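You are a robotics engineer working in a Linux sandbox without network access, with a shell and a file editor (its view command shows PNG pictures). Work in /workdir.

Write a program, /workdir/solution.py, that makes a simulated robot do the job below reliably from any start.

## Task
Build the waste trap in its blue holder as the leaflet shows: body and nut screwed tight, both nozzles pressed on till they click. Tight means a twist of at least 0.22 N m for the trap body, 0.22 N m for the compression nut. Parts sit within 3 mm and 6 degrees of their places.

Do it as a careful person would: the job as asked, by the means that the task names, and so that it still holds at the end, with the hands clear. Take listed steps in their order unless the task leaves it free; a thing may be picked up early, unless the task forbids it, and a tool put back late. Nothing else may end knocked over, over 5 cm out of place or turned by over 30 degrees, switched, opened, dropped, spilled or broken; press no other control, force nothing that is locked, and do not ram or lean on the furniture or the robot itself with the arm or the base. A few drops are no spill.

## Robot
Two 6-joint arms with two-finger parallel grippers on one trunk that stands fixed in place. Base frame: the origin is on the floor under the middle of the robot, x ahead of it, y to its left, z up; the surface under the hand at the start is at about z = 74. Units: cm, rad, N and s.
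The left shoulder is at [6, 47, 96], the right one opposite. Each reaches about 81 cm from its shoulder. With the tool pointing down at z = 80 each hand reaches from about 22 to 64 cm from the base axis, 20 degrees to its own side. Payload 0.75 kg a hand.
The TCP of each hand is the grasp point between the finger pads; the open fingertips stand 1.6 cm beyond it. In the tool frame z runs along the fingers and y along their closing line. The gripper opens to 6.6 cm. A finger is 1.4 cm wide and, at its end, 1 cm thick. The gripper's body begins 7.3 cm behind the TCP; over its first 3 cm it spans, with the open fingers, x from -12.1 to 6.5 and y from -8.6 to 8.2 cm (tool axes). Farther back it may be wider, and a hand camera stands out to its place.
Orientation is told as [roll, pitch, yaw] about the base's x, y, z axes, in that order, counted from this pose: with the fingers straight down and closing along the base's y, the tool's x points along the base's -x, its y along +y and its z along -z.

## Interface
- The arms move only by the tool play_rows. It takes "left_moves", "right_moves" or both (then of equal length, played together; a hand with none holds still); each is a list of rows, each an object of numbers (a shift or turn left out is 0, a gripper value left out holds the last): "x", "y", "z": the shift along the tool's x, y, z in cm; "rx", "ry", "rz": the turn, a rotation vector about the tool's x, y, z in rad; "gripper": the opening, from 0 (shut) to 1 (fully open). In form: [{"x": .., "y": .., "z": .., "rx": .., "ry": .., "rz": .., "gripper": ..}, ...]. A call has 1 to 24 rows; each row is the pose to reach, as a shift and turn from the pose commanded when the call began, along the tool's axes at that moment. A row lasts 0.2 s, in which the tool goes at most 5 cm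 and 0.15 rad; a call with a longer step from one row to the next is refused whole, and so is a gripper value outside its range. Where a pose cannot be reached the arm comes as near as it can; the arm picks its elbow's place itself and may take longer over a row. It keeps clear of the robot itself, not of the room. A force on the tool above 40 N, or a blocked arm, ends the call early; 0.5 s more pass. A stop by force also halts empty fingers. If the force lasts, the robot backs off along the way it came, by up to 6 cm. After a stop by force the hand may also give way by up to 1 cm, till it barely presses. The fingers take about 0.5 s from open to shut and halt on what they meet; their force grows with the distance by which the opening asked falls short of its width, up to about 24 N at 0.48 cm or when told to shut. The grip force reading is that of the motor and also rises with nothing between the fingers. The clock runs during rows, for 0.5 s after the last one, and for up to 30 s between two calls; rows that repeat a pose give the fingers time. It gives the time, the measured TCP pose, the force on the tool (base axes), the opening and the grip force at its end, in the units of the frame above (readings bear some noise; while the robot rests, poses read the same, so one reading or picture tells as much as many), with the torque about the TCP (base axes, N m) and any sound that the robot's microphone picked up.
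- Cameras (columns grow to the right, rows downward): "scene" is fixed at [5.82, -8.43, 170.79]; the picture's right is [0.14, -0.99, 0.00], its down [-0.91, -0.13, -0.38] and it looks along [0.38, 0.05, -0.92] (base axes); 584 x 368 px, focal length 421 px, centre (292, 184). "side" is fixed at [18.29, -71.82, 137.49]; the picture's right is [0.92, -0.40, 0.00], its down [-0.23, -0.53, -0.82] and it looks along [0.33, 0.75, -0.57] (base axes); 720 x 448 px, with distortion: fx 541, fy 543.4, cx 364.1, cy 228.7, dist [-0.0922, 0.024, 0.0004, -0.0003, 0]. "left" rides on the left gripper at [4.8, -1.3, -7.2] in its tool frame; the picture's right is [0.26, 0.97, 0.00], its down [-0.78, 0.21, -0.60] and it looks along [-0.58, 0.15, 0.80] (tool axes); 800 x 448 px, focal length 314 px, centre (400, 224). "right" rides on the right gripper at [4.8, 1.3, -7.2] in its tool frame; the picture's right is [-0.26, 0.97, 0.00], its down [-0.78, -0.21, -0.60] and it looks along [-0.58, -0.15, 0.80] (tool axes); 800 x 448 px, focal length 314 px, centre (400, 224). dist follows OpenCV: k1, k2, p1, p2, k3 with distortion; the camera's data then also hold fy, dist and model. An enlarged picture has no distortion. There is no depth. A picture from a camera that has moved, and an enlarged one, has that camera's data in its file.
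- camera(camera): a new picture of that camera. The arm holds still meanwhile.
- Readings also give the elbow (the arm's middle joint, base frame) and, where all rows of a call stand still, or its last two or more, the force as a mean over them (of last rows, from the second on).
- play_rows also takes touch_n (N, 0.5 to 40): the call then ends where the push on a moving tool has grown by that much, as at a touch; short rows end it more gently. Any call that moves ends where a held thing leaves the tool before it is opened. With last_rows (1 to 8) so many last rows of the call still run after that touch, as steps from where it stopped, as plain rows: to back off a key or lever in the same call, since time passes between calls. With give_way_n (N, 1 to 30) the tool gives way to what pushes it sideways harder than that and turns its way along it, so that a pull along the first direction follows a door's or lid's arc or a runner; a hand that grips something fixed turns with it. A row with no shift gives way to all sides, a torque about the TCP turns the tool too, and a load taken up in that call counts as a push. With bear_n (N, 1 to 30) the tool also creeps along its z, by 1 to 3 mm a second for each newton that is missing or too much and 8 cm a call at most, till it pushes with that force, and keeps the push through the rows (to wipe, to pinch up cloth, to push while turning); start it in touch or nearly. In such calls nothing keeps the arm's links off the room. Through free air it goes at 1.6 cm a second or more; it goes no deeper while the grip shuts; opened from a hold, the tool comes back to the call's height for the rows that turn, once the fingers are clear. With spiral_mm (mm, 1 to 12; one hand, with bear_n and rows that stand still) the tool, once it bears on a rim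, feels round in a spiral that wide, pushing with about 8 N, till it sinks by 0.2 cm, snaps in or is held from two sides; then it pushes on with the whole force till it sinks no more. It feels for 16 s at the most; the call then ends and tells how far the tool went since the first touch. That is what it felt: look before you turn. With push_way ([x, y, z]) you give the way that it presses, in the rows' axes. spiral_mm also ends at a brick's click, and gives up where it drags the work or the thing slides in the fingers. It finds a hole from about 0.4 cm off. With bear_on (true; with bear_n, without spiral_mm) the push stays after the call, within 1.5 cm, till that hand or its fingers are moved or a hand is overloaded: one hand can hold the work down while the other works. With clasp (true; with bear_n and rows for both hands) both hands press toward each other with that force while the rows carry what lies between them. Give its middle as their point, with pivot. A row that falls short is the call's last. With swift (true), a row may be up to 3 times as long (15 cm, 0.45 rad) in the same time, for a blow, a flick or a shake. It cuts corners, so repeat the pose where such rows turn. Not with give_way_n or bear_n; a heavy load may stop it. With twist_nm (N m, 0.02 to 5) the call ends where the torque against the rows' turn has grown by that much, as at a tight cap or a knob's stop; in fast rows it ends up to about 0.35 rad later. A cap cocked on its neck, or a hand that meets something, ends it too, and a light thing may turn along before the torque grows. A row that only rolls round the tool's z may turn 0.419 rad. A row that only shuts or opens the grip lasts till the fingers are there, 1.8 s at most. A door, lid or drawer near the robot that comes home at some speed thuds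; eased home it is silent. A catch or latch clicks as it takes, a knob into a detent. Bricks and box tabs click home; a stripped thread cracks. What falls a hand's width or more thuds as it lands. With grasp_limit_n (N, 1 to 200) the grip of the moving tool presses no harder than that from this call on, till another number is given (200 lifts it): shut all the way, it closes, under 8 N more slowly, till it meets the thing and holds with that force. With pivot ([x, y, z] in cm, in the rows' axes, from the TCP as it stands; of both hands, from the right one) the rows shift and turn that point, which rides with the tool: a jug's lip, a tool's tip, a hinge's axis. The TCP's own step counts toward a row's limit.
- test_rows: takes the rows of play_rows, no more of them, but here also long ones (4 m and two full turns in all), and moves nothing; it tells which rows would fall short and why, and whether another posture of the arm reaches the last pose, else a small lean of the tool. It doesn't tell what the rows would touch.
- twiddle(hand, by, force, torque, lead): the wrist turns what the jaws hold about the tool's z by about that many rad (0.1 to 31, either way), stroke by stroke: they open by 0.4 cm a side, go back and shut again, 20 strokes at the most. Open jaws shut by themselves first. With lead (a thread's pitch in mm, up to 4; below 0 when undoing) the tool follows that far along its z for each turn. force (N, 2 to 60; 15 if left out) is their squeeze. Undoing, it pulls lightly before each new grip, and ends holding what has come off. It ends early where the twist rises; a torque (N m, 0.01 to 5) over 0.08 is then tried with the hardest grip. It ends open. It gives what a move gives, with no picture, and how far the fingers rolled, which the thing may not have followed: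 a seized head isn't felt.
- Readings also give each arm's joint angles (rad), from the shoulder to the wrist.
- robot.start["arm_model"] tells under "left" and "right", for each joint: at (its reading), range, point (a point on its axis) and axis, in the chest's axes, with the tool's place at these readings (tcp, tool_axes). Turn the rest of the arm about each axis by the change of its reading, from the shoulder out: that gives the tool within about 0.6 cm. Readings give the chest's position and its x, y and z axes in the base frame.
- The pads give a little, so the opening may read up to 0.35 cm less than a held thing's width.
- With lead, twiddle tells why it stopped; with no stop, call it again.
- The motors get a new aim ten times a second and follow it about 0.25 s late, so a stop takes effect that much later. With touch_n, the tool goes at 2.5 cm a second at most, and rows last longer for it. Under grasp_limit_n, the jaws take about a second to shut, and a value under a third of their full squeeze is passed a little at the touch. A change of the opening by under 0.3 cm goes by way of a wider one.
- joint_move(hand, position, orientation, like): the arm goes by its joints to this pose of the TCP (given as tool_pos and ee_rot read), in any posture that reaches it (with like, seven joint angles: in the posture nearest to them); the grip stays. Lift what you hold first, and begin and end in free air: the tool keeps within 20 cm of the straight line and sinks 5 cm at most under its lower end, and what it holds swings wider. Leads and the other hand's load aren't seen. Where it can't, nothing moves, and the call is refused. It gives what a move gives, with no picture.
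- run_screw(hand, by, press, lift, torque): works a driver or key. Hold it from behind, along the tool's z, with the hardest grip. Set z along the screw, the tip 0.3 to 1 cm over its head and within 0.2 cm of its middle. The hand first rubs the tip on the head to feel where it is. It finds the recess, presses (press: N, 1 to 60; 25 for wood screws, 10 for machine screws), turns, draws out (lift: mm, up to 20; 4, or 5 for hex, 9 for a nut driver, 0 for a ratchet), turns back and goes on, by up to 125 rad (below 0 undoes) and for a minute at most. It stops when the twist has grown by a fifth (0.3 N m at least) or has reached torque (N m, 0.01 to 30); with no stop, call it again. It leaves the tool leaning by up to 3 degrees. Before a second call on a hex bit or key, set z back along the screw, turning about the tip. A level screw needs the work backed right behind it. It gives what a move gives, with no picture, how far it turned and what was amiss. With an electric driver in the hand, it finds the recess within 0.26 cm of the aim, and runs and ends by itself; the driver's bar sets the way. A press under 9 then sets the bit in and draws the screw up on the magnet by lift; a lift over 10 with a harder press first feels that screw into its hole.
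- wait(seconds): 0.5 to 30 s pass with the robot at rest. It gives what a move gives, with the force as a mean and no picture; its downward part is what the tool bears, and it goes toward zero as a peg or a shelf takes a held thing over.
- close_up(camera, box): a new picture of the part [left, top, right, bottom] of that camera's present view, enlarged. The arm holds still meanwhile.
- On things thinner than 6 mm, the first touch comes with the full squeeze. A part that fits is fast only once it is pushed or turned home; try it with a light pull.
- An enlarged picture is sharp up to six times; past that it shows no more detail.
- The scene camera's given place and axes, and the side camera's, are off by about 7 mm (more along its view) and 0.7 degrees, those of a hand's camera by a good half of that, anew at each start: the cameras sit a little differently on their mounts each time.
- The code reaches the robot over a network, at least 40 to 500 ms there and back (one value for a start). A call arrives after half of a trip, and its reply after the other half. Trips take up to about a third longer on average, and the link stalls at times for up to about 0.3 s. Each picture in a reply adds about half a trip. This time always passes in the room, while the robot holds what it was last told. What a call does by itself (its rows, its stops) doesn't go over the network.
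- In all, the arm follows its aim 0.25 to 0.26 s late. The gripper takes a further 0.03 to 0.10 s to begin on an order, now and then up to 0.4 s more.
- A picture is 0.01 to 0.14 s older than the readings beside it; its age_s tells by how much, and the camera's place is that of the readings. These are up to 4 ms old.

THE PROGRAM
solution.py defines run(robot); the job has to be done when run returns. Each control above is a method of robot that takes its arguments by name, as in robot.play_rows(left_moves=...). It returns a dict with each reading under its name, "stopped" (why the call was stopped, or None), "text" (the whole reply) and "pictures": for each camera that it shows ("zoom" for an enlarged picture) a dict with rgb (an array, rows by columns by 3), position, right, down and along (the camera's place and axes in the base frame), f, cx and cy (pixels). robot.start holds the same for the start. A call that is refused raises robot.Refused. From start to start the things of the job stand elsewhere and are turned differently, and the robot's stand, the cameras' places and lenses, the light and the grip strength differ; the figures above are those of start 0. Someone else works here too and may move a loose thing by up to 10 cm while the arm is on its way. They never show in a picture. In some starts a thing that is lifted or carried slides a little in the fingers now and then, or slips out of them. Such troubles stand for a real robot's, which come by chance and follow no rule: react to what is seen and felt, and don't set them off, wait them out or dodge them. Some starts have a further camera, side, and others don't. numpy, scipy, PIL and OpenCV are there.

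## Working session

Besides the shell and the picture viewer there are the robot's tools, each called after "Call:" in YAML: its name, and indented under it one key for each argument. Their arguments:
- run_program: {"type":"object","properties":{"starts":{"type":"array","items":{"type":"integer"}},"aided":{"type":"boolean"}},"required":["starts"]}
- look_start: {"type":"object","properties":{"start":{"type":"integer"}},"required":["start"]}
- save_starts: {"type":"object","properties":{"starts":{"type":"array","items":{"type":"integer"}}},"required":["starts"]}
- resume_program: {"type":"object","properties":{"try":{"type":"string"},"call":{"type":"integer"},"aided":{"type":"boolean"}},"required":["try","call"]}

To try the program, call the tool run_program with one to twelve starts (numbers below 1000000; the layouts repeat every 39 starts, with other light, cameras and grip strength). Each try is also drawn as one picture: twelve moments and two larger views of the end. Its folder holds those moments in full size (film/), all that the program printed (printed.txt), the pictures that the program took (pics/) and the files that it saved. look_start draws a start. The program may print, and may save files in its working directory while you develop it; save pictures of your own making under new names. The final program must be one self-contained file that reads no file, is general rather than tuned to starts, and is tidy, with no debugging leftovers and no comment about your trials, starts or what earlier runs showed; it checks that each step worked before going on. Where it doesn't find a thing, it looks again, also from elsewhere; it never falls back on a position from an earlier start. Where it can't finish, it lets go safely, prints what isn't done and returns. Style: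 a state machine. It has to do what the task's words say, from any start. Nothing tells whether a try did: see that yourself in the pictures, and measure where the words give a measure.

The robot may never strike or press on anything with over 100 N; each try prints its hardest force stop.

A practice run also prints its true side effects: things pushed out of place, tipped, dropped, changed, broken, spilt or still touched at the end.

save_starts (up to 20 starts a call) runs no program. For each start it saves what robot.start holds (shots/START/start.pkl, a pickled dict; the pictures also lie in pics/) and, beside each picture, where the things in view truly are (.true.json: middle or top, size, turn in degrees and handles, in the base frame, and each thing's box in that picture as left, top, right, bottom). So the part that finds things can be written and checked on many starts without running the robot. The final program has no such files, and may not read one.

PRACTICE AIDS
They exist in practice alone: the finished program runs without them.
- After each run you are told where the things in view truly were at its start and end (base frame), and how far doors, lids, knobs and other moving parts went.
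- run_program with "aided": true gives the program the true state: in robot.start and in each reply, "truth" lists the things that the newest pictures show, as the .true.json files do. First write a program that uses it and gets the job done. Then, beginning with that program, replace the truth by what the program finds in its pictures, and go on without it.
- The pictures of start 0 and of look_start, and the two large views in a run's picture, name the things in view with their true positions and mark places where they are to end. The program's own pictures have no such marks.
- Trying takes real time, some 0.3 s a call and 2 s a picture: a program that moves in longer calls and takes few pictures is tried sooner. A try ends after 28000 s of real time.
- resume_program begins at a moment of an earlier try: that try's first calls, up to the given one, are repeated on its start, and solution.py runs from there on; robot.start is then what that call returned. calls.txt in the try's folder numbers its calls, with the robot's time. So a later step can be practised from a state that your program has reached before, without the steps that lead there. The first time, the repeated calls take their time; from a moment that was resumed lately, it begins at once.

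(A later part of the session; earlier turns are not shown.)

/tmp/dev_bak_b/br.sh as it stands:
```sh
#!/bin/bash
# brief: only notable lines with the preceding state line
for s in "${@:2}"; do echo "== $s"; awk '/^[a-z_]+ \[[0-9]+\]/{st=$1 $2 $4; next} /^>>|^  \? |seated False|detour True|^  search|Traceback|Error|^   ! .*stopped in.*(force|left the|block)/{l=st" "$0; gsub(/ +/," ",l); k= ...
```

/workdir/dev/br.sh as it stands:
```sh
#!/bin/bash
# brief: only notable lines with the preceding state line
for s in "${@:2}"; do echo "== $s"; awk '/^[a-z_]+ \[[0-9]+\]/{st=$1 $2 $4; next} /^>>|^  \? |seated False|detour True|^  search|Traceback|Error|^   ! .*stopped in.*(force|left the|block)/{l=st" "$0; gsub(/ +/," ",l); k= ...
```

Call:
run_program:
  starts: [29,30,34,68,69,73,107,108,112,27,16,19]
  aided: true

```text
start 29: the program ran to its end; ended at 1365 s after 586 calls; force stops 0; side effects: none; picture: runs/037_start29/film.png
truly, at the start (base frame, cm): trap bottom middle [40.1, 12.7, 76.8], turned 166.0 degrees; crumb catcher middle [51.7, 27.8, 76.5], turned -175.0 degrees; large seal middle [63.9, 17.0, 75.8], turned -90.0 degrees; cone washer middle [50.4, -12.8, 74.4], turned 146.0 degrees; inlet pipe middle [58.8, -18.4, 79.7], turned 102.0 degrees; check valve middle [43.8, -23.1, 75.4], turned -165.0 degrees; check valve middle [36.9, 2.8, 75.4], turned 127.0 degrees; inlet washer middle [52.8, 21.5, 74.6], turned -158.0 degrees; trap body middle [52.9, 12.1, 77.9], turned -145.0 degrees; compression nut middle [39.7, -10.5, 75.1], turned -95.0 degrees; hose nozzle middle [54.6, -1.5, 76.2], turned -116.0 degrees; hose nozzle middle [43.6, -17.3, 76.2], turned 11.0 degrees; white jet middle [38.7, 34.4, 74.6], turned -90.0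 degrees; hub nut middle [45.0, 35.0, 74.9], turned -90.0 degrees; white jet middle [38.7, 39.1, 74.6], turned -90.0 degrees; bearing washer middle [53.0, 35.8, 75.7], turned -90.0 degrees
truly, at the end (base frame, cm): trap bottom middle [46.5, 1.0, 78.0], turned 150.0 degrees; crumb catcher middle [46.4, 1.0, 79.8], turned 169.0 degrees; cone washer middle [46.5, 1.0, 87.5], turned 157.0 degrees; inlet pipe middle [46.5, 1.1, 89.5], turned 90.0 degrees; check valve middle [46.5, -3.7, 93.1], turned -149.0 degrees; check valve middle [46.5, 5.8, 93.1], turned 140.0 degrees; inlet washer middle [46.5, 1.0, 95.1], turned -158.0 degrees; trap body middle [46.4, -0.5, 83.6], turned -93.0 degrees; compression nut middle [46.5, 1.0, 87.3], turned 108.0 degrees; hose nozzle middle [46.5, -3.8, 94.5], turned 102.0 degrees; hose nozzle middle [46.5, 5.7, 94.6], turned 114.0 degrees; orange jet middle [38.7, 43.8, 74.8], turned -90.0 degrees; orange jet middle [38.7, 48.5, 74.8], turned -90.0 degrees; white jet middle [38.7, 39.1, 74.6], turned -90.0 degrees; white jet middle [38.7, 34.4, 74.6], turned -90.0 degrees; drain valve middle [45.0, 47.0, 75.1], turned -90.0 degrees
The trap is built.

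start 30: the program ran to its end; ended at 1406 s after 609 calls; force stops 0; side effects: none; picture: runs/037_start30/film.png
truly, at the start (base frame, cm): trap bottom middle [62.9, 27.3, 76.8], turned -97.0 degrees; crumb catcher middle [43.1, 28.8, 76.5], turned 4.0 degrees; large seal middle [63.5, 16.0, 75.8], turned -90.0 degrees; cone washer middle [52.4, -14.0, 74.4], turned -137.0 degrees; inlet pipe middle [56.9, -20.4, 75.9], turned 3.0 degrees; check valve middle [37.4, -23.1, 75.4], turned 106.0 degrees; check valve middle [47.6, -6.7, 75.4], turned -29.0 degrees; inlet washer middle [44.5, 14.2, 74.6], turned 56.0 degrees; trap body middle [54.9, 10.2, 77.9], turned 86.0 degrees; compression nut middle [38.6, -10.6, 75.1], turned -147.0 degrees; hose nozzle middle [37.9, -18.2, 76.2], turned 157.0 degrees; hose nozzle middle [56.2, 0.9, 76.2], turned 162.0 degrees; white jet middle [38.7, 34.4, 74.6], turned -90.0 degrees; hub nut middle [45.0, 35.0, 74.9], turned -90.0 degrees; white jet middle [38.7, 39.1, 74.6], turned -90.0 degrees; cloth rail middle [44.9, -37.7, 74.7], turned -90.0 degrees
truly, at the end (base frame, cm): trap bottom middle [46.5, 1.0, 78.0], turned -150.0 degrees; crumb catcher middle [46.6, 1.0, 79.8], turned -12.0 degrees; large seal middle [46.5, 1.0, 79.5], turned -90.0 degrees; cone washer middle [46.5, 1.1, 87.6], turned -65.0 degrees; inlet pipe middle [46.5, 1.1, 89.5], turned 91.0 degrees; check valve middle [46.4, 5.9, 93.1], turned 32.0 degrees; check valve middle [46.7, -3.7, 93.1], turned -156.0 degrees; inlet washer middle [46.5, 1.1, 95.1], turned 101.0 degrees; trap body middle [46.5, -0.5, 83.6], turned -90.0 degrees; compression nut middle [46.5, 1.0, 87.3], turned -4.0 degrees; hose nozzle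 middle [46.6, -3.7, 94.5], turned -173.0 degrees; hose nozzle middle [46.4, 5.8, 94.6], turned 147.0 degrees; orange jet middle [38.7, 43.8, 74.8], turned -90.0 degrees; orange jet middle [38.7, 48.5, 74.8], turned -90.0 degrees; white jet middle [38.7, 39.1, 74.6], turned -90.0 degrees; white jet middle [38.7, 34.4, 74.6], turned -90.0 degrees
Setback: the cone isn't home yet
The trap is built.

start 34: the program ran to its end; ended at 1536 s after 674 calls; force stops 0; side effects: sp washer was pushed out of place; picture: runs/037_start34/film.png
truly, at the start (base frame, cm): trap bottom middle [37.9, 2.8, 76.8], turned 85.0 degrees; crumb catcher middle [37.4, 25.7, 76.5], turned -146.0 degrees; large seal middle [63.9, 27.5, 75.8], turned -93.0 degrees; cone washer middle [59.5, 17.3, 75.2], turned -92.0 degrees; inlet pipe middle [65.4, 5.9, 80.5], turned -115.0 degrees; check valve middle [37.2, -6.9, 75.4], turned 41.0 degrees; check valve middle [44.7, -20.4, 75.4], turned -165.0 degrees; inlet washer middle [49.2, 25.6, 74.6], turned -118.0 degrees; trap body middle [47.6, 14.7, 77.9], turned 83.0 degrees; compression nut middle [37.9, 13.8, 75.1], turned -139.0 degrees; hose nozzle middle [60.6, -15.5, 76.2], turned 104.0 degrees; hose nozzle middle [52.5, -9.6, 76.2], turned -77.0 degrees; white jet middle [38.7, 34.4, 74.6], turned -90.0 degrees; hub nut middle [45.0, 35.0, 74.9], turned -90.0 degrees; white jet middle [38.7, 39.1, 74.6], turned -90.0 degrees; cloth rail middle [44.9, -37.7, 74.7], turned -90.0 degrees
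truly, at the end (base frame, cm): trap bottom middle [46.5, 1.0, 78.0], turned 90.0 degrees; crumb catcher middle [46.6, 1.1, 79.8], turned -158.0 degrees; large seal middle [46.6, 1.1, 79.5], turned -124.0 degrees; cone washer middle [46.5, 1.1, 87.6], turned -133.0 degrees; inlet pipe middle [46.5, 1.0, 89.5], turned 90.0 degrees; check valve middle [46.5, 5.8, 93.1], turned 25.0 degrees; check valve middle [46.5, -3.8, 93.1], turned -151.0 degrees; inlet washer middle [46.5, 1.1, 95.1], turned -103.0 degrees; trap body middle [46.6, -0.5, 83.6], turned -88.0 degrees; compression nut middle [46.5, 1.0, 87.3], turned 65.0 degrees; hose nozzle middle [46.5, 5.8, 94.6], turned -177.0 degrees; hose nozzle middle [46.5, -3.8, 94.5], turned -94.0 degrees; orange jet middle [38.7, 43.8, 74.8], turned -90.0 degrees; orange jet middle [38.7, 48.5, 74.8], turned -90.0 degrees; white jet middle [38.7, 34.4, 74.6], turned -90.0 degrees; drain valve middle [45.0, 47.0, 75.1], turned -90.0 degrees
Setback: the body isn't home yet
Setback: the pipe has left the fingers
Setback: the nozzle isn't home yet
The trap is built.

start 68: the program ran to its end; ended at 1775 s after 796 calls; force stops 0; side effects: none; picture: runs/037_start68/film.png
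truly, at the start (base frame, cm): trap bottom middle [40.1, 12.7, 76.8], turned 166.0 degrees; crumb catcher middle [51.7, 27.8, 76.5], turned -175.0 degrees; large seal middle [63.9, 17.0, 75.8], turned -90.0 degrees; cone washer middle [50.4, -12.8, 74.4], turned 146.0 degrees; inlet pipe middle [58.8, -18.4, 79.7], turned 102.0 degrees; check valve middle [43.8, -23.1, 75.4], turned -165.0 degrees; check valve middle [36.9, 2.8, 75.4], turned 127.0 degrees; inlet washer middle [52.8, 21.5, 74.6], turned -158.0 degrees; trap body middle [52.9, 12.1, 77.9], turned -145.0 degrees; compression nut middle [39.7, -10.5, 75.1], turned -95.0 degrees; hose nozzle middle [54.6, -1.5, 76.2], turned -116.0 degrees; hose nozzle middle [43.6, -17.3, 76.2], turned 11.0 degrees; cloth rail middle [44.9, -37.7, 74.7], turned -90.0 degrees; caddy frame middle [60.5, -41.0, 77.0], turned -93.0 degrees; white jet middle [38.7, 34.4, 74.6], turned -90.0 degrees; hub nut middle [45.0, 35.0, 74.9], turned -90.0 degrees
truly, at the end (base frame, cm): trap bottom middle [46.5, 1.0, 78.0], turned 150.0 degrees; crumb catcher middle [46.6, 0.9, 79.8], turned 79.0 degrees; large seal middle [46.5, 1.0, 79.5], turned -89.0 degrees; cone washer middle [46.5, 1.0, 87.6], turned 158.0 degrees; inlet pipe middle [46.5, 1.0, 89.5], turned 90.0 degrees; check valve middle [46.4, -3.8, 93.1], turned -147.0 degrees; check valve middle [46.5, 5.8, 93.1], turned 144.0 degrees; inlet washer middle [45.6, 3.3, 95.3], turned -6.0 degrees; trap body middle [46.5, -0.5, 83.6], turned -89.0 degrees; compression nut middle [46.5, 1.0, 87.3], turned 115.0 degrees; hose nozzle middle [46.4, -3.7, 94.5], turned 99.0 degrees; hose nozzle middle [46.4, 5.7, 94.6], turned -50.0 degrees; orange jet middle [38.7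, 43.8, 74.8], turned -90.0 degrees; orange jet middle [38.7, 48.5, 74.8], turned -90.0 degrees; white jet middle [38.7, 39.1, 74.6], turned -90.0 degrees; white jet middle [38.7, 34.4, 74.6], turned -90.0 degrees
Setback: the catcher has left the fingers
Setback: the washer has left the fingers
Not done: washer

start 69: the program ran to its end; ended at 1480 s after 615 calls; force stops 0; side effects: none; picture: runs/037_start69/film.png
truly, at the start (base frame, cm): trap bottom middle [62.9, 27.3, 76.8], turned -97.0 degrees; crumb catcher middle [43.1, 28.8, 76.5], turned 4.0 degrees; large seal middle [63.5, 16.0, 75.8], turned -90.0 degrees; cone washer middle [52.4, -14.0, 74.4], turned -137.0 degrees; inlet pipe middle [56.9, -20.4, 75.9], turned 3.0 degrees; check valve middle [37.4, -23.1, 75.4], turned 106.0 degrees; check valve middle [47.6, -6.7, 75.4], turned -29.0 degrees; inlet washer middle [44.5, 14.2, 74.6], turned 56.0 degrees; trap body middle [54.9, 10.2, 77.9], turned 86.0 degrees; compression nut middle [38.6, -10.6, 75.1], turned -147.0 degrees; hose nozzle middle [37.9, -18.2, 76.2], turned 157.0 degrees; hose nozzle middle [56.2, 0.9, 76.2], turned 162.0 degrees; white jet middle [38.7, 34.4, 74.6], turned -90.0 degrees; hub nut middle [45.0, 35.0, 74.9], turned -90.0 degrees; white jet middle [38.7, 39.1, 74.6], turned -90.0 degrees; bearing washer middle [53.0, 35.8, 75.7], turned -90.0 degrees
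truly, at the end (base frame, cm): trap bottom middle [46.5, 1.0, 78.0], turned -150.0 degrees; crumb catcher middle [46.6, 1.0, 79.8], turned -13.0 degrees; large seal middle [46.5, 1.0, 79.5], turned -106.0 degrees; cone washer middle [46.6, 1.0, 87.5], turned 57.0 degrees; inlet pipe middle [46.6, 1.1, 89.5], turned 91.0 degrees; check valve middle [46.5, 5.9, 93.1], turned 24.0 degrees; check valve middle [46.6, -3.8, 93.1], turned -123.0 degrees; inlet washer middle [46.5, 1.0, 95.1], turned 85.0 degrees; trap body middle [46.5, -0.5, 83.6], turned -91.0 degrees; compression nut middle [46.5, 1.0, 87.3], turned 160.0 degrees; hose nozzle middle [46.6, -3.7, 94.5], turned 171.0 degrees; hose nozzle middle [46.4, 5.8, 94.5], turned 145.0 degrees; orange jet middle [38.7, 43.8, 74.8], turned -90.0 degrees; orange jet middle [38.7, 48.5, 74.8], turned -90.0 degrees; white jet middle [38.7, 39.1, 74.6], turned -90.0 degrees; white jet middle [38.7, 34.4, 74.6], turned -90.0 degrees
Setback: the nut isn't home yet
The trap is built.

start 73: the program ran to its end; ended at 1544 s after 596 calls; force stops 0; side effects: none; picture: runs/037_start73/film.png
truly, at the start (base frame, cm): trap bottom middle [37.9, 2.8, 76.8], turned 85.0 degrees; crumb catcher middle [37.5, 25.7, 76.5], turned -146.0 degrees; large seal middle [63.9, 27.5, 75.8], turned -93.0 degrees; cone washer middle [59.5, 17.3, 75.2], turned -92.0 degrees; inlet pipe middle [65.4, 5.9, 80.5], turned -115.0 degrees; check valve middle [37.2, -7.0, 75.4], turned 41.0 degrees; check valve middle [44.7, -20.4, 75.4], turned -165.0 degrees; inlet washer middle [49.2, 25.6, 74.6], turned -118.0 degrees; trap body middle [47.6, 14.7, 77.9], turned 83.0 degrees; compression nut middle [37.9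, 13.8, 75.1], turned -139.0 degrees; hose nozzle middle [60.6, -15.5, 76.2], turned 104.0 degrees; hose nozzle middle [52.5, -9.6, 76.2], turned -77.0 degrees; cloth rail middle [44.9, -37.7, 74.7], turned -90.0 degrees; white jet middle [38.7, 34.4, 74.6], turned -90.0 degrees; hub nut middle [45.0, 35.0, 74.9], turned -90.0 degrees; caddy frame middle [60.5, -41.0, 77.0], turned -93.0 degrees
truly, at the end (base frame, cm): trap bottom middle [46.5, 1.0, 78.0], turned 91.0 degrees; crumb catcher middle [46.5, 0.9, 79.8], turned -162.0 degrees; large seal middle [46.5, 0.9, 79.5], turned -122.0 degrees; cone washer middle [46.5, 1.0, 87.6], turned -134.0 degrees; inlet pipe middle [46.5, 0.9, 89.5], turned 90.0 degrees; check valve middle [46.4, 5.7, 93.1], turned 23.0 degrees; check valve middle [46.5, -3.9, 93.1], turned -142.0 degrees; inlet washer middle [46.5, 1.0, 95.1], turned -136.0 degrees; trap body middle [46.6, -0.6, 83.6], turned -88.0 degrees; compression nut middle [46.5, 1.0, 87.3], turned 67.0 degrees; hose nozzle middle [46.5, -3.8, 94.5], turned 132.0 degrees; hose nozzle middle [46.4, 5.7, 94.5], turned -62.0 degrees; orange jet middle [38.7, 43.8, 74.8], turned -90.0 degrees; orange jet middle [38.7, 48.5, 74.8], turned -90.0 degrees; white jet middle [38.7, 39.1, 74.6], turned -90.0 degrees; white jet middle [38.7, 34.4, 74.6], turned -90.0 degrees
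The trap is built.

start 107: the program ran to its end; ended at 1514 s after 592 calls; force stops 0; side effects: none; picture: runs/037_start107/film.png
truly, at the start (base frame, cm): trap bottom middle [40.1, 12.7, 76.8], turned 166.0 degrees; crumb catcher middle [51.7, 27.8, 76.5], turned -175.0 degrees; large seal middle [63.9, 17.0, 75.8], turned -90.0 degrees; cone washer middle [50.4, -12.8, 74.4], turned 146.0 degrees; inlet pipe middle [58.8, -18.4, 79.7], turned 102.0 degrees; check valve middle [43.8, -23.1, 75.4], turned -165.0 degrees; check valve middle [36.9, 2.8, 75.4], turned 127.0 degrees; inlet washer middle [52.8, 21.5, 74.6], turned -158.0 degrees; trap body middle [52.9, 12.1, 77.9], turned -145.0 degrees; compression nut middle [39.7, -10.5, 75.1], turned -95.0 degrees; hose nozzle middle [54.6, -1.5, 76.2], turned -116.0 degrees; hose nozzle middle [43.6, -17.3, 76.2], turned 11.0 degrees; white jet middle [38.7, 34.4, 74.6], turned -90.0 degrees; hub nut middle [45.0, 35.0, 74.9], turned -90.0 degrees; cloth rail middle [44.9, -37.7, 74.7], turned -90.0 degrees; white jet middle [38.7, 39.1, 74.6], turned -90.0 degrees
truly, at the end (base frame, cm): trap bottom middle [46.5, 1.0, 78.0], turned 149.0 degrees; crumb catcher middle [46.6, 0.9, 79.8], turned 173.0 degrees; large seal middle [46.5, 1.0, 79.5], turned -92.0 degrees; cone washer middle [46.4, 1.0, 87.6], turned 160.0 degrees; inlet pipe middle [46.4, 1.0, 89.5], turned 90.0 degrees; check valve middle [46.4, -3.8, 93.1], turned -173.0 degrees; check valve middle [46.5, 5.7, 93.1], turned 144.0 degrees; inlet washer middle [46.4, 1.0, 95.1], turned 171.0 degrees; trap body middle [46.6, -0.5, 83.6], turned -87.0 degrees; compression nut middle [46.5, 1.0, 87.3], turned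 96.0 degrees; hose nozzle middle [46.4, -3.8, 94.5], turned 95.0 degrees; hose nozzle middle [46.4, 5.7, 94.6], turned -39.0 degrees; orange jet middle [38.7, 43.8, 74.8], turned -90.0 degrees; orange jet middle [38.7, 48.5, 74.8], turned -90.0 degrees; white jet middle [38.7, 39.1, 74.6], turned -90.0 degrees; white jet middle [38.7, 34.4, 74.6], turned -90.0 degrees
The trap is built.

start 108: the program ran to its end; ended at 1337 s after 582 calls; force stops 0; side effects: none; picture: runs/037_start108/film.png
truly, at the start (base frame, cm): trap bottom middle [62.9, 27.3, 76.8], turned -97.0 degrees; crumb catcher middle [43.1, 28.8, 76.5], turned 4.0 degrees; large seal middle [63.5, 16.0, 75.8], turned -90.0 degrees; cone washer middle [52.4, -14.0, 74.4], turned -137.0 degrees; inlet pipe middle [56.9, -20.4, 75.9], turned 3.0 degrees; check valve middle [37.4, -23.1, 75.4], turned 106.0 degrees; check valve middle [47.6, -6.7, 75.4], turned -29.0 degrees; inlet washer middle [44.5, 14.2, 74.6], turned 56.0 degrees; trap body middle [54.9, 10.2, 77.9], turned 86.0 degrees; compression nut middle [38.6, -10.6, 75.1], turned -147.0 degrees; hose nozzle middle [37.9, -18.2, 76.2], turned 157.0 degrees; hose nozzle middle [56.2, 0.9, 76.2], turned 162.0 degrees; white jet middle [38.7, 34.4, 74.6], turned -90.0 degrees; hub nut middle [45.0, 35.0, 74.9], turned -90.0 degrees; white jet middle [38.7, 39.1, 74.6], turned -90.0 degrees; bearing washer middle [53.0, 35.8, 75.7], turned -90.0 degrees
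truly, at the end (base frame, cm): trap bottom middle [46.5, 1.0, 78.0], turned -150.0 degrees; crumb catcher middle [46.5, 1.0, 79.8], turned -14.0 degrees; large seal middle [46.5, 1.0, 79.5], turned -106.0 degrees; cone washer middle [46.5, 1.1, 87.6], turned -67.0 degrees; inlet pipe middle [46.5, 1.0, 89.5], turned 90.0 degrees; check valve middle [46.4, 5.8, 93.1], turned 27.0 degrees; check valve middle [46.5, -3.7, 93.1], turned -129.0 degrees; inlet washer middle [46.5, 1.0, 95.1], turned 104.0 degrees; trap body middle [46.5, -0.5, 83.6], turned -89.0 degrees; compression nut middle [46.5, 1.0, 87.3], turned -3.0 degrees; hose nozzle middle [46.4, 5.7, 94.6], turned -134.0 degrees; hose nozzle middle [46.5, -3.8, 94.5], turned 128.0 degrees; orange jet middle [38.7, 43.8, 74.8], turned -90.0 degrees; orange jet middle [38.7, 48.5, 74.8], turned -90.0 degrees; white jet middle [38.7, 39.1, 74.6], turned -90.0 degrees; white jet middle [38.7, 34.4, 74.6], turned -90.0 degrees
The trap is built.

start 112: the program ran to its end; ended at 1263 s after 563 calls; force stops 0; side effects: none; picture: runs/037_start112/film.png
truly, at the start (base frame, cm): trap bottom middle [37.9, 2.8, 76.8], turned 85.0 degrees; crumb catcher middle [37.5, 25.7, 76.5], turned -146.0 degrees; large seal middle [63.9, 27.5, 75.8], turned -93.0 degrees; cone washer middle [59.5, 17.3, 75.2], turned -92.0 degrees; inlet pipe middle [65.4, 5.9, 80.5], turned -115.0 degrees; check valve middle [37.2, -7.0, 75.4], turned 41.0 degrees; check valve middle [44.7, -20.4, 75.4], turned -165.0 degrees; inlet washer middle [49.2, 25.6, 74.6], turned -118.0 degrees; trap body middle [47.6, 14.7, 77.9], turned 83.0 degrees; compression nut middle [37.9, 13.8, 75.1], turned -139.0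 degrees; hose nozzle middle [60.6, -15.5, 76.2], turned 104.0 degrees; hose nozzle middle [52.5, -9.6, 76.2], turned -77.0 degrees; hub nut middle [45.0, 35.0, 74.9], turned -90.0 degrees; white jet middle [38.7, 34.4, 74.6], turned -90.0 degrees; bearing washer middle [53.0, 35.8, 75.7], turned -90.0 degrees; white jet middle [38.7, 39.1, 74.6], turned -90.0 degrees
truly, at the end (base frame, cm): trap bottom middle [46.5, 1.0, 78.0], turned 90.0 degrees; crumb catcher middle [46.6, 0.9, 79.8], turned -160.0 degrees; large seal middle [46.5, 0.9, 79.5], turned -124.0 degrees; cone washer middle [46.5, 1.0, 87.6], turned 159.0 degrees; inlet pipe middle [46.5, 1.0, 89.5], turned 90.0 degrees; check valve middle [46.5, 5.8, 93.1], turned 22.0 degrees; check valve middle [46.5, -3.8, 93.1], turned -151.0 degrees; inlet washer middle [46.5, 1.0, 95.1], turned -119.0 degrees; trap body middle [46.7, -0.6, 83.6], turned -83.0 degrees; compression nut middle [46.5, 0.9, 87.3], turned -7.0 degrees; hose nozzle middle [46.4, 5.7, 94.5], turned 162.0 degrees; hose nozzle middle [46.5, -3.8, 94.5], turned -95.0 degrees; orange jet middle [38.7, 43.8, 74.8], turned -90.0 degrees; orange jet middle [38.7, 48.5, 74.8], turned -90.0 degrees; white jet middle [38.7, 39.1, 74.6], turned -90.0 degrees; white jet middle [38.7, 34.4, 74.6], turned -90.0 degrees
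Setback: the nozzle isn't home yet
The trap is built.

start 27: the program ran to its end; ended at 1208 s after 572 calls; force stops 0; side effects: none; picture: runs/037_start27/film.png
truly, at the start (base frame, cm): trap bottom middle [37.1, 13.6, 76.8], turned 155.0 degrees; crumb catcher middle [40.5, 33.3, 76.5], turned 48.0 degrees; large seal middle [63.5, 26.0, 75.8], turned -90.0 degrees; cone washer middle [54.5, 20.6, 74.4], turned 71.0 degrees; inlet pipe middle [62.6, -12.7, 79.7], turned 105.0 degrees; check valve middle [47.5, -0.7, 75.4], turned 134.0 degrees; check valve middle [45.9, -10.0, 75.4], turned -74.0 degrees; inlet washer middle [55.3, 10.9, 74.6], turned -179.0 degrees; trap body middle [52.7, 30.6, 77.9], turned -104.0 degrees; compression nut middle [36.6, -1.5, 75.1], turned -147.0 degrees; hose nozzle middle [43.2, 22.4, 76.2], turned 110.0 degrees; hose nozzle middle [50.8, -5.5, 76.2], turned -14.0 degrees; cloth rail middle [44.9, -27.7, 74.7], turned -90.0 degrees; white jet middle [38.7, 44.4, 74.6], turned -90.0 degrees; hub nut middle [45.0, 45.0, 74.9], turned -90.0 degrees; caddy frame middle [60.5, -31.0, 77.0], turned -93.0 degrees
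truly, at the end (base frame, cm): trap bottom middle [46.5, 11.0, 78.0], turned 149.0 degrees; crumb catcher middle [46.6, 11.0, 79.8], turned 13.0 degrees; large seal middle [46.5, 11.0, 79.5], turned -122.0 degrees; cone washer middle [46.5, 11.0, 87.5], turned 70.0 degrees; inlet pipe middle [46.5, 11.0, 89.5], turned 90.0 degrees; check valve middle [46.5, 6.1, 93.1], turned 118.0 degrees; check valve middle [46.5, 15.8, 93.1], turned -61.0 degrees; inlet washer middle [46.5, 11.0, 95.1], turned 144.0 degrees; trap body middle [46.5, 9.5, 83.6], turned -91.0 degrees; compression nut middle [46.5, 11.0, 87.3], turned 40.0 degrees; hose nozzle middle [46.5, 15.7, 94.5], turned 170.0 degrees; hose nozzle middle [46.4, 6.0, 94.6], turned 43.0 degrees; white jet middle [38.7, 44.4, 74.6], turned -90.0 degrees; white jet middle [38.7, 49.1, 74.6], turned -90.0 degrees; orange jet middle [38.7, 53.8, 74.8], turned -90.0 degrees; orange jet middle [38.7, 58.5, 74.8], turned -90.0 degrees
Setback: the nozzle doesn't go in
The trap is built.

start 16: the program ran to its end; ended at 1163 s after 530 calls; force stops 0; side effects: none; picture: runs/037_start16/film.png
truly, at the start (base frame, cm): trap bottom middle [38.2, 16.8, 76.8], turned 179.0 degrees; crumb catcher middle [39.5, 25.9, 76.5], turned 20.0 degrees; large seal middle [59.0, 11.8, 75.8], turned -84.0 degrees; cone washer middle [34.1, 2.2, 74.4], turned 35.0 degrees; inlet pipe middle [57.9, -8.4, 80.5], turned 5.0 degrees; check valve middle [31.6, 11.5, 75.4], turned -2.0 degrees; check valve middle [49.6, -19.5, 75.4], turned -44.0 degrees; inlet washer middle [48.6, 27.0, 74.6], turned 45.0 degrees; trap body middle [49.3, 17.0, 77.9], turned -100.0 degrees; compression nut middle [42.9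, -8.7, 75.1], turned 146.0 degrees; hose nozzle middle [51.0, 7.2, 76.2], turned -145.0 degrees; hose nozzle middle [30.7, -13.3, 76.2], turned -140.0 degrees; white jet middle [33.7, 34.4, 74.6], turned -90.0 degrees; hub nut middle [40.0, 35.0, 74.9], turned -90.0 degrees; bearing washer middle [48.0, 35.8, 75.7], turned -90.0 degrees; cloth rail middle [39.9, -37.7, 74.7], turned -90.0 degrees
truly, at the end (base frame, cm): trap bottom middle [41.5, 1.0, 78.0], turned 150.0 degrees; crumb catcher middle [41.6, 1.0, 79.8], turned 9.0 degrees; large seal middle [41.6, 1.1, 79.5], turned -124.0 degrees; cone washer middle [41.5, 1.0, 87.6], turned 2.0 degrees; inlet pipe middle [41.5, 1.0, 89.5], turned 90.0 degrees; check valve middle [41.6, 5.9, 93.1], turned 20.0 degrees; check valve middle [41.5, -3.7, 93.1], turned -31.0 degrees; inlet washer middle [41.5, 1.0, 95.1], turned 30.0 degrees; trap body middle [41.5, -0.5, 83.6], turned -89.0 degrees; compression nut middle [41.5, 1.0, 87.3], turned -56.0 degrees; hose nozzle middle [41.4, -3.7, 94.5], turned -98.0 degrees; hose nozzle middle [41.5, 5.8, 94.5], turned -124.0 degrees; orange jet middle [33.7, 43.8, 74.8], turned -90.0 degrees; orange jet middle [33.7, 48.5, 74.8], turned -90.0 degrees; white jet middle [33.7, 39.1, 74.6], turned -90.0 degrees; white jet middle [33.7, 34.4, 74.6], turned -90.0 degrees
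Setback: the fingers haven't got the body as they should
The trap is built.

start 19: the program ran to its end; ended at 1107 s after 476 calls; force stops 0; side effects: none; picture: runs/037_start19/film.png
truly, at the start (base frame, cm): trap bottom middle [33.3, 7.0, 76.8], turned -96.0 degrees; crumb catcher middle [34.3, 16.9, 76.5], turned -114.0 degrees; large seal middle [61.7, 12.1, 75.8], turned -89.0 degrees; cone washer middle [37.2, -14.1, 74.4], turned 104.0 degrees; inlet pipe middle [49.1, -18.3, 79.7], turned -178.0 degrees; check valve middle [40.5, 15.2, 75.4], turned 28.0 degrees; check valve middle [31.9, -8.8, 75.4], turned -96.0 degrees; inlet washer middle [47.8, -5.1, 74.8], turned 146.0 degrees; trap body middle [49.4, 14.4, 77.9], turned -97.0 degrees; compression nut middle [33.9, -22.9, 75.1], turned 18.0 degrees; hose nozzle middle [50.1, 2.2, 76.2], turned -56.0 degrees; hose nozzle middle [51.1, -26.1, 76.2], turned -90.0 degrees; cloth rail middle [39.9, -37.7, 74.7], turned -90.0 degrees; caddy frame middle [55.5, -41.0, 77.0], turned -93.0 degrees; white jet middle [33.7, 34.4, 74.6], turned -90.0 degrees; drip dish middle [38.5, -60.5, 75.8], turned -90.0 degrees
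truly, at the end (base frame, cm): trap bottom middle [41.5, 1.0, 78.0], turned -90.0 degrees; crumb catcher middle [41.4, 1.1, 79.8], turned -126.0 degrees; large seal middle [41.5, 1.1, 79.5], turned -88.0 degrees; cone washer middle [41.6, 1.1, 87.6], turned -138.0 degrees; inlet pipe middle [41.6, 1.1, 89.5], turned -90.0 degrees; check valve middle [41.5, -3.7, 93.1], turned 6.0 degrees; check valve middle [41.5, 5.9, 93.1], turned -114.0 degrees; inlet washer middle [41.6, 1.1, 95.1], turned 100.0 degrees; trap body middle [41.5, -0.5, 83.6], turned -89.0 degrees; compression nut middle [41.5, 1.1, 87.3], turned -140.0 degrees; hose nozzle middle [41.6, -3.7, 94.5], turned 2.0 degrees; hose nozzle middle [41.5, 5.8, 94.6], turned -13.0 degrees; orange jet middle [33.7, 43.8, 74.8], turned -90.0 degrees; orange jet middle [33.7, 48.5, 74.8], turned -90.0 degrees; white jet middle [33.7, 39.1, 74.6], turned -90.0 degrees; white jet middle [33.7, 34.4, 74.6], turned -90.0 degrees
The trap is built.
```

```bash
cd /workdir/dev; bash br.sh 037 34 68 112 16 | cut -c1-200
```

```text
== 34
check[70]catcher ? pin catcher 0.38 -> 0.44 moved [ 0.05 -0.03 -0.08] lean 0->0
check[176]body >> Setback: the body isn't home yet
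check[176]body seated False body [-0.02 -0.02 4.86] lean 0.6 yaw -21 (seat 4.5)
fetch[240]cone ? pin cone 0.33 -> 0.68 moved [0.34 0.01 0.01] lean 2->25
choose[384]pipe plan left score -2.10 pitch 52 detour True from [66.27 5.58 80.44] lean 0 pipe to [42.17 16.85 74. ] lean 0 cpu 1.2
hover[411]pipe ! [412] stopped in row 15 (left hand): the held thing left the tool | heard: thud
hover[411]pipe >> Setback: the pipe has left the fingers
search[415]pipe search pipe: [49.88 29.9 78.64] lean 111
search[415]pipe ? truly [([49.4, 30.2, 75.9], 87)]
choose[423]pipe ? pin pipe 0.18 -> 0.61 moved [ 0.06 -0.31 -5.02] lean 112->88
choose[423]pipe ? sight True [([50.1, 30.0, 76.0], 88)]
choose[423]pipe ? truly [([49.4, 30.2, 75.9], 87)]
choose[423]pipe plan left score -2.42 pitch 99 detour True from [50.14 30.04 75.97] lean 88 pipe to [42.89 11.15 76.1 ] lean 90 cpu 8.5
fetch[425]pipe ? pin pipe 0.42 -> 0.54 moved [0.01 0.01 0.02] lean 91->92
set_down[434]pipe ? sight True [([41.8, 16.7, 76.0], 88)]
set_down[434]pipe ? truly [([41.1, 16.9, 75.9], 87)]
fetch[530]nozzle ? pin nozzle 0.31 -> 0.39 moved [-0.1 0.01 -0.11] lean 1->9
check[567]nozzle ? pin nozzle 0.39 -> 0.47 moved [-0.01 -0.01 0.12] lean 0->8
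check[567]nozzle >> Setback: the nozzle isn't home yet
check[567]nozzle seated False nozzle [-0.01 0. 8.79] lean 7.9 yaw 75 (seat 8.55)
finish[673] >> The trap is built.
== 68
hover[55]catcher ! [56] stopped in row 17 (left hand): the held thing left the tool | 
hover[55]catcher >> Setback: the catcher has left the fingers
search[59]catcher search catcher: [46.31 2.1 79.78] lean 27
search[59]catcher ? truly [([46.3, 1.6, 82.1], 24)]
choose[67]catcher ? pin catcher 0.20 -> 0.46 moved [-0.59 -0.39 2.28] lean 24->24
choose[67]catcher ? sight True [([45.8, 1.6, 82.1], 24)]
choose[67]catcher ? truly [([46.3, 1.6, 82.1], 24)]
choose[528]nozzle plan right score -2.49 pitch 55 detour True from [54.2 -1.31 76.19] lean 0 nozzle to [ 37.23 -22.98 74. ] lean 0 cpu 4.5
fetch[528]nozzle ? pin nozzle 0.39 -> 0.47 moved [-0. 0.25 -0.07] lean 0->2
fetch[601]washer ? pin washer 0.24 -> 0.61 moved [-0.1 -0.08 0.09] lean 0->8
hover[611]washer ! [612] stopped in row 14 (left hand): the held thing left the tool | heard: thud
hover[611]washer >> Setback: the washer has left the fingers
search[615]washer search washer: [49.45 9.24 75.66] lean 64
search[615]washer ? truly [([45.6, 3.3, 95.3], 70)]
choose[623]washer ? pin washer 0.00
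choose[623]washer ? sight False []
choose[623]washer ? truly [([45.6, 3.3, 95.3], 70)]
search[625]washer search washer: [49.45 9.24 75.66] lean 64
search[625]washer ? truly [([45.6, 3.3, 95.3], 70)]
choose[633]washer ? pin washer 0.00
choose[633]washer ? sight False []
choose[633]washer ? truly [([45.6, 3.3, 95.3], 70)]
search[635]washer search washer: [49.48 9.03 75.66] lean 59
search[635]washer ? truly [([45.6, 3.3, 95.3], 70)]
choose[643]washer ? pin washer 0.01
choose[643]washer ? sight False []
choose[643]washer ? truly [([45.6, 3.3, 95.3], 70)]
search[645]washer search washer: [49.49 8.99 75.66] lean 58
search[645]washer ? truly [([45.6, 3.3, 95.3], 70)]
choose[653]washer ? pin washer 0.01
choose[653]washer ? sight False []
choose[653]washer ? truly [([45.6, 3.3, 95.3], 70)]
search[655]washer search washer: [49.48 8.99 75.66] lean 59
search[655]washer ? truly [([45.6, 3.3, 95.3], 70)]
choose[663]washer ? pin washer 0.01
choose[663]washer ? sight False []
choose[663]washer ? truly [([45.6, 3.3, 95.3], 70)]
search[665]washer search washer: [49.48 9.09 75.66] lean 60
search[665]washer ? truly [([45.6, 3.3, 95.3], 70)]
choose[673]washer ? pin washer 0.01
choose[673]washer ? sight False []
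choose[673]washer ? truly [([45.6, 3.3, 95.3], 70)]
search[675]washer search washer: [49.48 8.99 75.66] lean 59
search[675]washer ? truly [([45.6, 3.3, 95.3], 70)]
choose[683]washer ? pin washer 0.01
choose[683]washer ? sight False []
choose[683]washer ? truly [([45.6, 3.3, 95.3], 70)]
search[685]washer search washer: [49.48 9.03 75.66] lean 59
search[685]washer ? truly [([45.6, 3.3, 95.3], 70)]
choose[693]washer ? pin washer 0.01
choose[693]washer ? sight False []
choose[693]washer ? truly [([45.6, 3.3, 95.3], 70)]
search[695]washer search washer: [49.45 9.24 75.66] lean 64
search[695]washer ? truly [([45.6, 3.3, 95.3], 70)]
choose[703]washer ? pin washer 0.01
choose[703]washer ? sight False []
choose[703]washer ? truly [([45.6, 3.3, 95.3], 70)]
search[705]washer search washer: [49.45 9.24 75.66] lean 64
search[705]washer ? truly [([45.6, 3.3, 95.3], 70)]
choose[713]washer ? pin washer 0.00
choose[713]washer ? sight False []
choose[713]washer ? truly [([45.6, 3.3, 95.3], 70)]
search[715]washer search washer: [49.45 9.24 75.66] lean 64
search[715]washer ? truly [([45.6, 3.3, 95.3], 70)]
choose[723]washer ? pin washer 0.01
choose[723]washer ? sight False []
choose[723]washer ? truly [([45.6, 3.3, 95.3], 70)]
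search[725]washer search washer: [49.44 9.24 75.66] lean 64
search[725]washer ? truly [([45.6, 3.3, 95.3], 70)]
choose[733]washer ? pin washer 0.00
choose[733]washer ? sight False []
choose[733]washer ? truly [([45.6, 3.3, 95.3], 70)]
search[735]washer search washer: [49.45 9.24 75.66] lean 64
search[735]washer ? truly [([45.6, 3.3, 95.3], 70)]
choose[743]washer ? pin washer 0.01
choose[743]washer ? sight False []
choose[743]washer ? truly [([45.6, 3.3, 95.3], 70)]
search[745]washer search washer: [49.45 9.24 75.66] lean 63
search[745]washer ? truly [([45.6, 3.3, 95.3], 70)]
choose[753]washer ? pin washer 0.00
choose[753]washer ? sight False []
choose[753]washer ? truly [([45.6, 3.3, 95.3], 70)]
search[755]washer search washer: [49.45 9.23 75.66] lean 63
search[755]washer ? truly [([45.6, 3.3, 95.3], 70)]
choose[763]washer ? pin washer 0.00
choose[763]washer ? sight False []
choose[763]washer ? truly [([45.6, 3.3, 95.3], 70)]
search[765]washer search washer: [49.45 9.24 75.66] lean 63
search[765]washer ? truly [([45.6, 3.3, 95.3], 70)]
choose[773]washer ? pin washer 0.01
choose[773]washer ? sight False []
choose[773]washer ? truly [([45.6, 3.3, 95.3], 70)]
search[775]washer search washer: [49.45 9.23 75.66] lean 63
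search[775]washer ? truly [([45.6, 3.3, 95.3], 70)]
choose[783]washer ? pin washer 0.00
choose[783]washer ? sight False []
choose[783]washer ? truly [([45.6, 3.3, 95.3], 70)]
search[785]washer search washer: [49.45 9.23 75.66] lean 63
search[785]washer ? truly [([45.6, 3.3, 95.3], 70)]
choose[793]washer ? pin washer 0.00
choose[793]washer ? sight False []
choose[793]washer ? truly [([45.6, 3.3, 95.3], 70)]
finish[795]washer >> Not done: washer
== 112
fetch[205]cone ? pin cone 0.32 -> 0.66 moved [ 0.33 -0.01 0.02] lean 3->24
choose[343]pipe plan left score -2.10 pitch 52 detour True from [65.54 5.11 80.55] lean 0 pipe to [41.7 16.45 74. ] lean 0 cpu 1.5
fetch[394]valve ? pin valve 0.28
fetch[479]nozzle ? pin nozzle 0.26 -> 0.33 moved [-0.08 -0. -0.1 ] lean 1->8
check[510]nozzle ? pin nozzle 0.34 -> 0.46 moved [0.01 0.05 0.1 ] lean 2->9
check[510]nozzle >> Setback: the nozzle isn't home yet
check[510]nozzle seated False nozzle [-0.02 0.01 8.69] lean 8.1 yaw 61 (seat 8.55)
finish[562] >> The trap is built.
== 16
choose[90]body plan left score -0.02 pitch 6 detour True from [34.32 2.34 74.46] lean 0 cone to [40.8 25.14 74. ] lean 0 cpu 3.2
screw[130]body >> Setback: the fingers haven't got the body as they should
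search[142]body ? truly [([41.3, 2.5, 84.4], 0)]
finish[529] >> The trap is built.
```

```bash
cd /workdir; for s in 112 29; do echo == $s; grep -E "^screw|wind|tighten|grip|torque grew|seated.*(body|nut)|^check" runs/037_start$s/log.txt | awk '/^screw/{n++; p=1} /^check/{p=0} p' | cut -c1-170; done | head -120
```

```text
== 112
screw [120] t=246 body
  . grip 4.34 of 4.4 [-0.09  0.07  6.84]
  . wind p0.5 2.10 got 2.08 M 0.14 [-0.03 -0.03  0.18] q2 0.68 [-0.2  -0.22  5.27] lean 0.6 yaw -22 F [-19.  15.   1.] op 4.34
  . grip 4.28 of 4.4 [-0.08 -0.1   6.86]
  . wind p0.5 2.10 got 2.09 M 0.11 [-0.15 -0.06  0.18] q2 0.65 [-0.12 -0.07  5.14] lean 0.5 yaw -141 F [-18.  16.   1.] op 4.28
  . grip 4.34 of 4.4 [-0.02 -0.06  7.07]
  . wind p0.5 2.10 got 2.08 M 0.06 [-0.06 -0.24  0.19] q2 0.70 [ 0.   -0.13  5.08] lean 0.6 yaw 100 F [-18.  15.   1.] op 4.34
  . grip 4.37 of 4.4 [0.02 0.03 6.96]
  . wind p0.5 2.10 got 2.08 M 0.19 [-0.02 -0.02  0.23] q2 0.65 [-0.17 -0.4   4.98] lean 0.6 yaw -19 F [-20.  16.   2.] op 4.37
  . grip 4.35 of 4.4 [-0.08  0.01  6.82]
  . wind p0.5 2.10 got 2.09 M 0.13 [-0.08 -0.1   0.21] q2 0.64 [-0.19 -0.27  4.9 ] lean 0.6 yaw -136 F [-19.  16.   2.] op 4.35
  . grip 4.31 of 4.4 [ 0.04 -0.08  6.98]
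  . wind p0.5 2.09 got 2.08 M 0.15 [ 0.01 -0.13  0.22] q2 0.72 [-0.03 -0.23  4.84] lean 0.9 yaw 104 F [-16.  13.   3.] op 4.31
  . grip 4.37 of 4.4 [-0.03  0.05  6.82]
  . wind p0.5 1.84 got 1.82 M 0.11 [-0.03 -0.08  0.16] q2 0.93 [-0.09 -0.22  4.68] lean 0.5 yaw 1 F [-16.  15.   2.] op 4.37
  . wind p0.5 0.27 got 0.25 M 0.20 [ 0.04 -0.03  0.23] q2 0.67 [-0.12 -0.28  4.71] lean 0.8 yaw -14 F [-19.  16.   2.] op 4.37
  tighten True by 0.111 M 0.41 [-0.15 -0.5   4.66] lean 2.2 yaw -20 F [ 9. -7.  8.] op 4.37
screw [248] t=547 nut
  . grip 5.24 of 5.28 [-0.04  0.03  1.24]
  . wind p0.5 2.10 got 2.10 M 0.12 [-0.1  -0.08  0.19] q2 0.61 [-0.05 -0.22  7.24] lean 0.7 yaw -105 F [-20.  15.   1.] op 5.24
  . grip 5.16 of 5.28 [ 0.07 -0.18  1.28]
  . wind p0.5 2.10 got 2.09 M 0.10 [-0.28 -0.07  0.2 ] q2 0.58 [-0.04 -0.21  6.98] lean 0.2 yaw 135 F [-19.  17.  -1.] op 5.16
  . grip 5.19 of 5.28 [-0.01  0.13  1.53]
  . wind p0.5 2.10 got 2.09 M 0.16 [-0.09 -0.03  0.21] q2 0.59 [ 0.02 -0.33  7.09] lean 0.2 yaw 15 F [-19.  16.   3.] op 5.19
  . grip 5.23 of 5.28 [-0.12 -0.    1.4 ]
  . wind p0.5 2.11 got 2.10 M 0.12 [-0.05 -0.15  0.21] q2 0.54 [-0.02 -0.26  6.99] lean 0.4 yaw -105 F [-16.  13.   1.] op 5.22
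  . grip 5.16 of 5.28 [ 0.08 -0.04  1.36]
  . wind p0.5 2.11 got 2.10 M 0.12 [-0.1  -0.02  0.17] q2 0.55 [-0.02 -0.21  6.89] lean 0.6 yaw 134 F [-19.  15.   1.] op 5.16
  . grip 5.18 of 5.28 [0.05 0.07 1.31]
  . wind p0.5 2.10 got 2.09 M 0.09 [-0.13 -0.13  0.18] q2 0.61 [-0.   -0.13  6.75] lean 0.1 yaw 14 F [-18.  14.   1.] op 5.18
  . grip 5.21 of 5.28 [-0.05  0.08  1.18]
  . wind p0.5 1.84 got 1.83 M 0.07 [-0.03 -0.2   0.17] q2 0.89 [-0.02 -0.05  6.62] lean 0.5 yaw -91 F [-17.  14.   1.] op 5.21
  . wind p0.5 0.28 got 0.27 M 0.11 [-0.13 -0.1   0.19] q2 0.61 [ 0.03 -0.06  6.62] lean 0.5 yaw -106 F [-19.  16.   0.] op 5.21
  . grip 5.17 of 5.28 [ 0.03 -0.07  1.41]
  . wind p0.5 0.80 got 0.79 M 0.04 [0.4  0.15 0.09] q2 1.17 [ 0.09 -0.01  6.56] lean 0.6 yaw -152 F [ 11. -13.   2.] op 5.17
  . wind p0.5 0.80 got 0.79 M 0.03 [-0.04 -0.22  0.14] q2 1.03 [ 0.03 -0.18  6.56] lean 0.6 yaw 162 F [-14.  12.   2.] op 5.17
  . wind p0.5 0.52 got 0.50 M 0.21 [-0.05  0.    0.25] q2 0.55 [ 0.05 -0.3   6.62] lean 0.8 yaw 134 F [-15.  12.   3.] op 5.17
  tighten True by 0.062 M 0.42 [ 0.05 -0.25  6.57] lean 0.8 yaw 131 F [-5.  5.  6.] op 5.15
== 29
screw [125] t=276 body
  . grip 4.33 of 4.4 [-0.05  0.01  6.78]
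  . wind p0.3 2.09 got 2.09 M 0.07 [-0.21 -0.22  0.17] q2 0.65 [-0.15 -0.12  5.17] lean 0.2 yaw -21 F [-20.  16.  -3.] op 4.33
  . grip 4.33 of 4.4 [-0.02 -0.07  6.96]
  . wind p0.3 2.10 got 2.10 M 0.03 [-0.23 -0.22  0.13] q2 0.62 [-0.23 -0.21  5.11] lean 0.5 yaw -140 F [-17.  16.  -0.] op 4.33
  . grip 4.34 of 4.4 [ 0.03 -0.03  6.92]
  . wind p0.3 2.10 got 2.09 M 0.02 [-0.23 -0.31  0.14] q2 0.67 [-0.16 -0.22  5.02] lean 0.3 yaw 101 F [-18.  15.   1.] op 4.33
  . grip 4.35 of 4.4 [-0.05  0.12  6.68]
  . wind p0.3 2.10 got 2.09 M 0.12 [-0.05 -0.07  0.16] q2 0.67 [-0.21 -0.34  4.9 ] lean 0.5 yaw -18 F [-18.  16.   3.] op 4.35
  . grip 4.34 of 4.4 [-0.15 -0.07  6.84]
  . wind p0.3 2.10 got 2.09 M 0.13 [-0.12 -0.04  0.16] q2 0.65 [-0.21 -0.27  4.8 ] lean 0.3 yaw -136 F [-18.  16.   3.] op 4.34
  . grip 4.29 of 4.4 [-0.01  0.03  7.36]
  . wind p0.3 2.11 got 2.10 M 0.07 [-0.09 -0.13  0.13] q2 0.65 [-0.29 -0.34  4.74] lean 0.4 yaw 104 F [-18.  17.  -1.] op 4.29
  . grip 4.36 of 4.4 [0.   0.07 6.84]
  . wind p0.3 1.79 got 1.79 M 0.07 [-0.09 -0.14  0.12] q2 0.86 [-0.14 -0.39  4.63] lean 0.5 yaw 2 F [-12.  11.   2.] op 4.36
  . wind p0.3 0.31 got 0.30 M 0.19 [0.45 0.37 0.03] q2 0.66 [-0.22 -0.57  4.63] lean 0.7 yaw -15 F [ 3. -3.  6.] op 4.36
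  . grip 4.34 of 4.4 [-0.1  -0.09  6.8 ]
  . wind p0.3 0.80 got 0.80 M 0.04 [0.44 0.18 0.04] q2 0.99 [-0.06 -0.12  4.52] lean 0.2 yaw -60 F [ 12. -16.   2.] op 4.34
   ! [212] stopped in row 17 (left hand): the torque grew by the amount asked | 
  . wind p0.3 0.80 got 0.54 M 0.03 [ 0.26  0.47 -0.08] q2 0.97 [-0.03 -0.26  4.51] lean 0.4 yaw -91 F [ 10. -11.   4.] op 4.36
  tighten True by 0.022 M 0.41 [-0.02 -0.29  4.51] lean 0.3 yaw -92 F [ 1. -3.  2.] op 4.34
screw [266] t=627 nut
  . grip 5.15 of 5.28 [-0.02 -0.05  1.35]
  . wind p0.3 2.10 got 2.10 M 0.10 [-0.03 -0.02  0.12] q2 0.60 [ 0.33 -0.26  7.15] lean 0.9 yaw -90 F [-17.  15.   4.] op 5.15
  . grip 5.17 of 5.28 [-0.02 -0.04  1.36]
  . wind p0.3 2.10 got 2.10 M 0.02 [-0.2  -0.39  0.12] q2 0.64 [ 0.   -0.09  6.98] lean 1.0 yaw 149 F [-18.  15.  -4.] op 5.17
  . grip 5.23 of 5.28 [-0.05  0.22  1.68]
  . wind p0.3 2.11 got 2.10 M 0.08 [-0.12 -0.1   0.13] q2 0.56 [ 0.37 -0.3   6.77] lean 0.9 yaw 29 F [-19.  17.  -1.] op 5.23
  . grip 5.18 of 5.28 [-0.17  0.08  1.26]
  . wind p0.3 2.10 got 2.10 M 0.05 [-0.23 -0.16  0.12] q2 0.62 [ 0.26 -0.21  6.67] lean 0.6 yaw -92 F [-18.  16.   0.] op 5.18
  . grip 5.2 of 5.28 [-0.01 -0.08  1.34]
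  . wind p0.3 2.09 got 2.09 M 0.06 [-0.24 -0.3   0.18] q2 0.64 [ 0.27 -0.17  6.47] lean 1.1 yaw 148 F [-18.  16.  -3.] op 5.2
  . grip 5.2 of 5.28 [0.03 0.07 1.43]
  . wind p0.3 2.10 got 2.10 M 0.13 [ 0.04 -0.05  0.15] q2 0.61 [ 0.3  -0.15  6.64] lean 0.9 yaw 28 F [-15.  14.  -0.] op 5.2
  . grip 5.16 of 5.28 [-0.01 -0.03  1.67]
  . wind p0.3 1.36 got 1.36 M 0.04 [ 0.34  0.39 -0.04] q2 0.94 [0.25 0.01 6.56] lean 0.9 yaw -50 F [ 3. -3.  7.] op 5.2
  . wind p0.3 0.75 got 0.73 M 0.11 [-0.06 -0.05  0.14] q2 0.58 [ 0.48 -0.18  6.56] lean 1.5 yaw -92 F [-18.  16.   2.] op 5.2
  . grip 5.17 of 5.28 [-0.01 -0.06  1.36]
  . wind p0.3 0.80 got 0.79 M 0.00 [0.41 0.2  0.07] q2 0.99 [ 0.03 -0.04  6.44] lean 1.0 yaw -137 F [ 13. -18.  -0.] op 5.12
   ! [366] stopped in row 13 (left hand): the torque grew by the amount asked | 
  . wind p0.3 0.80 got 0.39 M 0.04 [ 0.06  0.25 -0.02] q2 1.01 [-0.07 -0.07  6.66] lean 1.5 yaw -160 F [ 2. -2.  0.] op 5.12
  tighten True by 0.078 M 0.50 [ 0.03 -0.25  6.61] lean 1.4 yaw -164 F [ 8. -9.  1.] op 5.12
```

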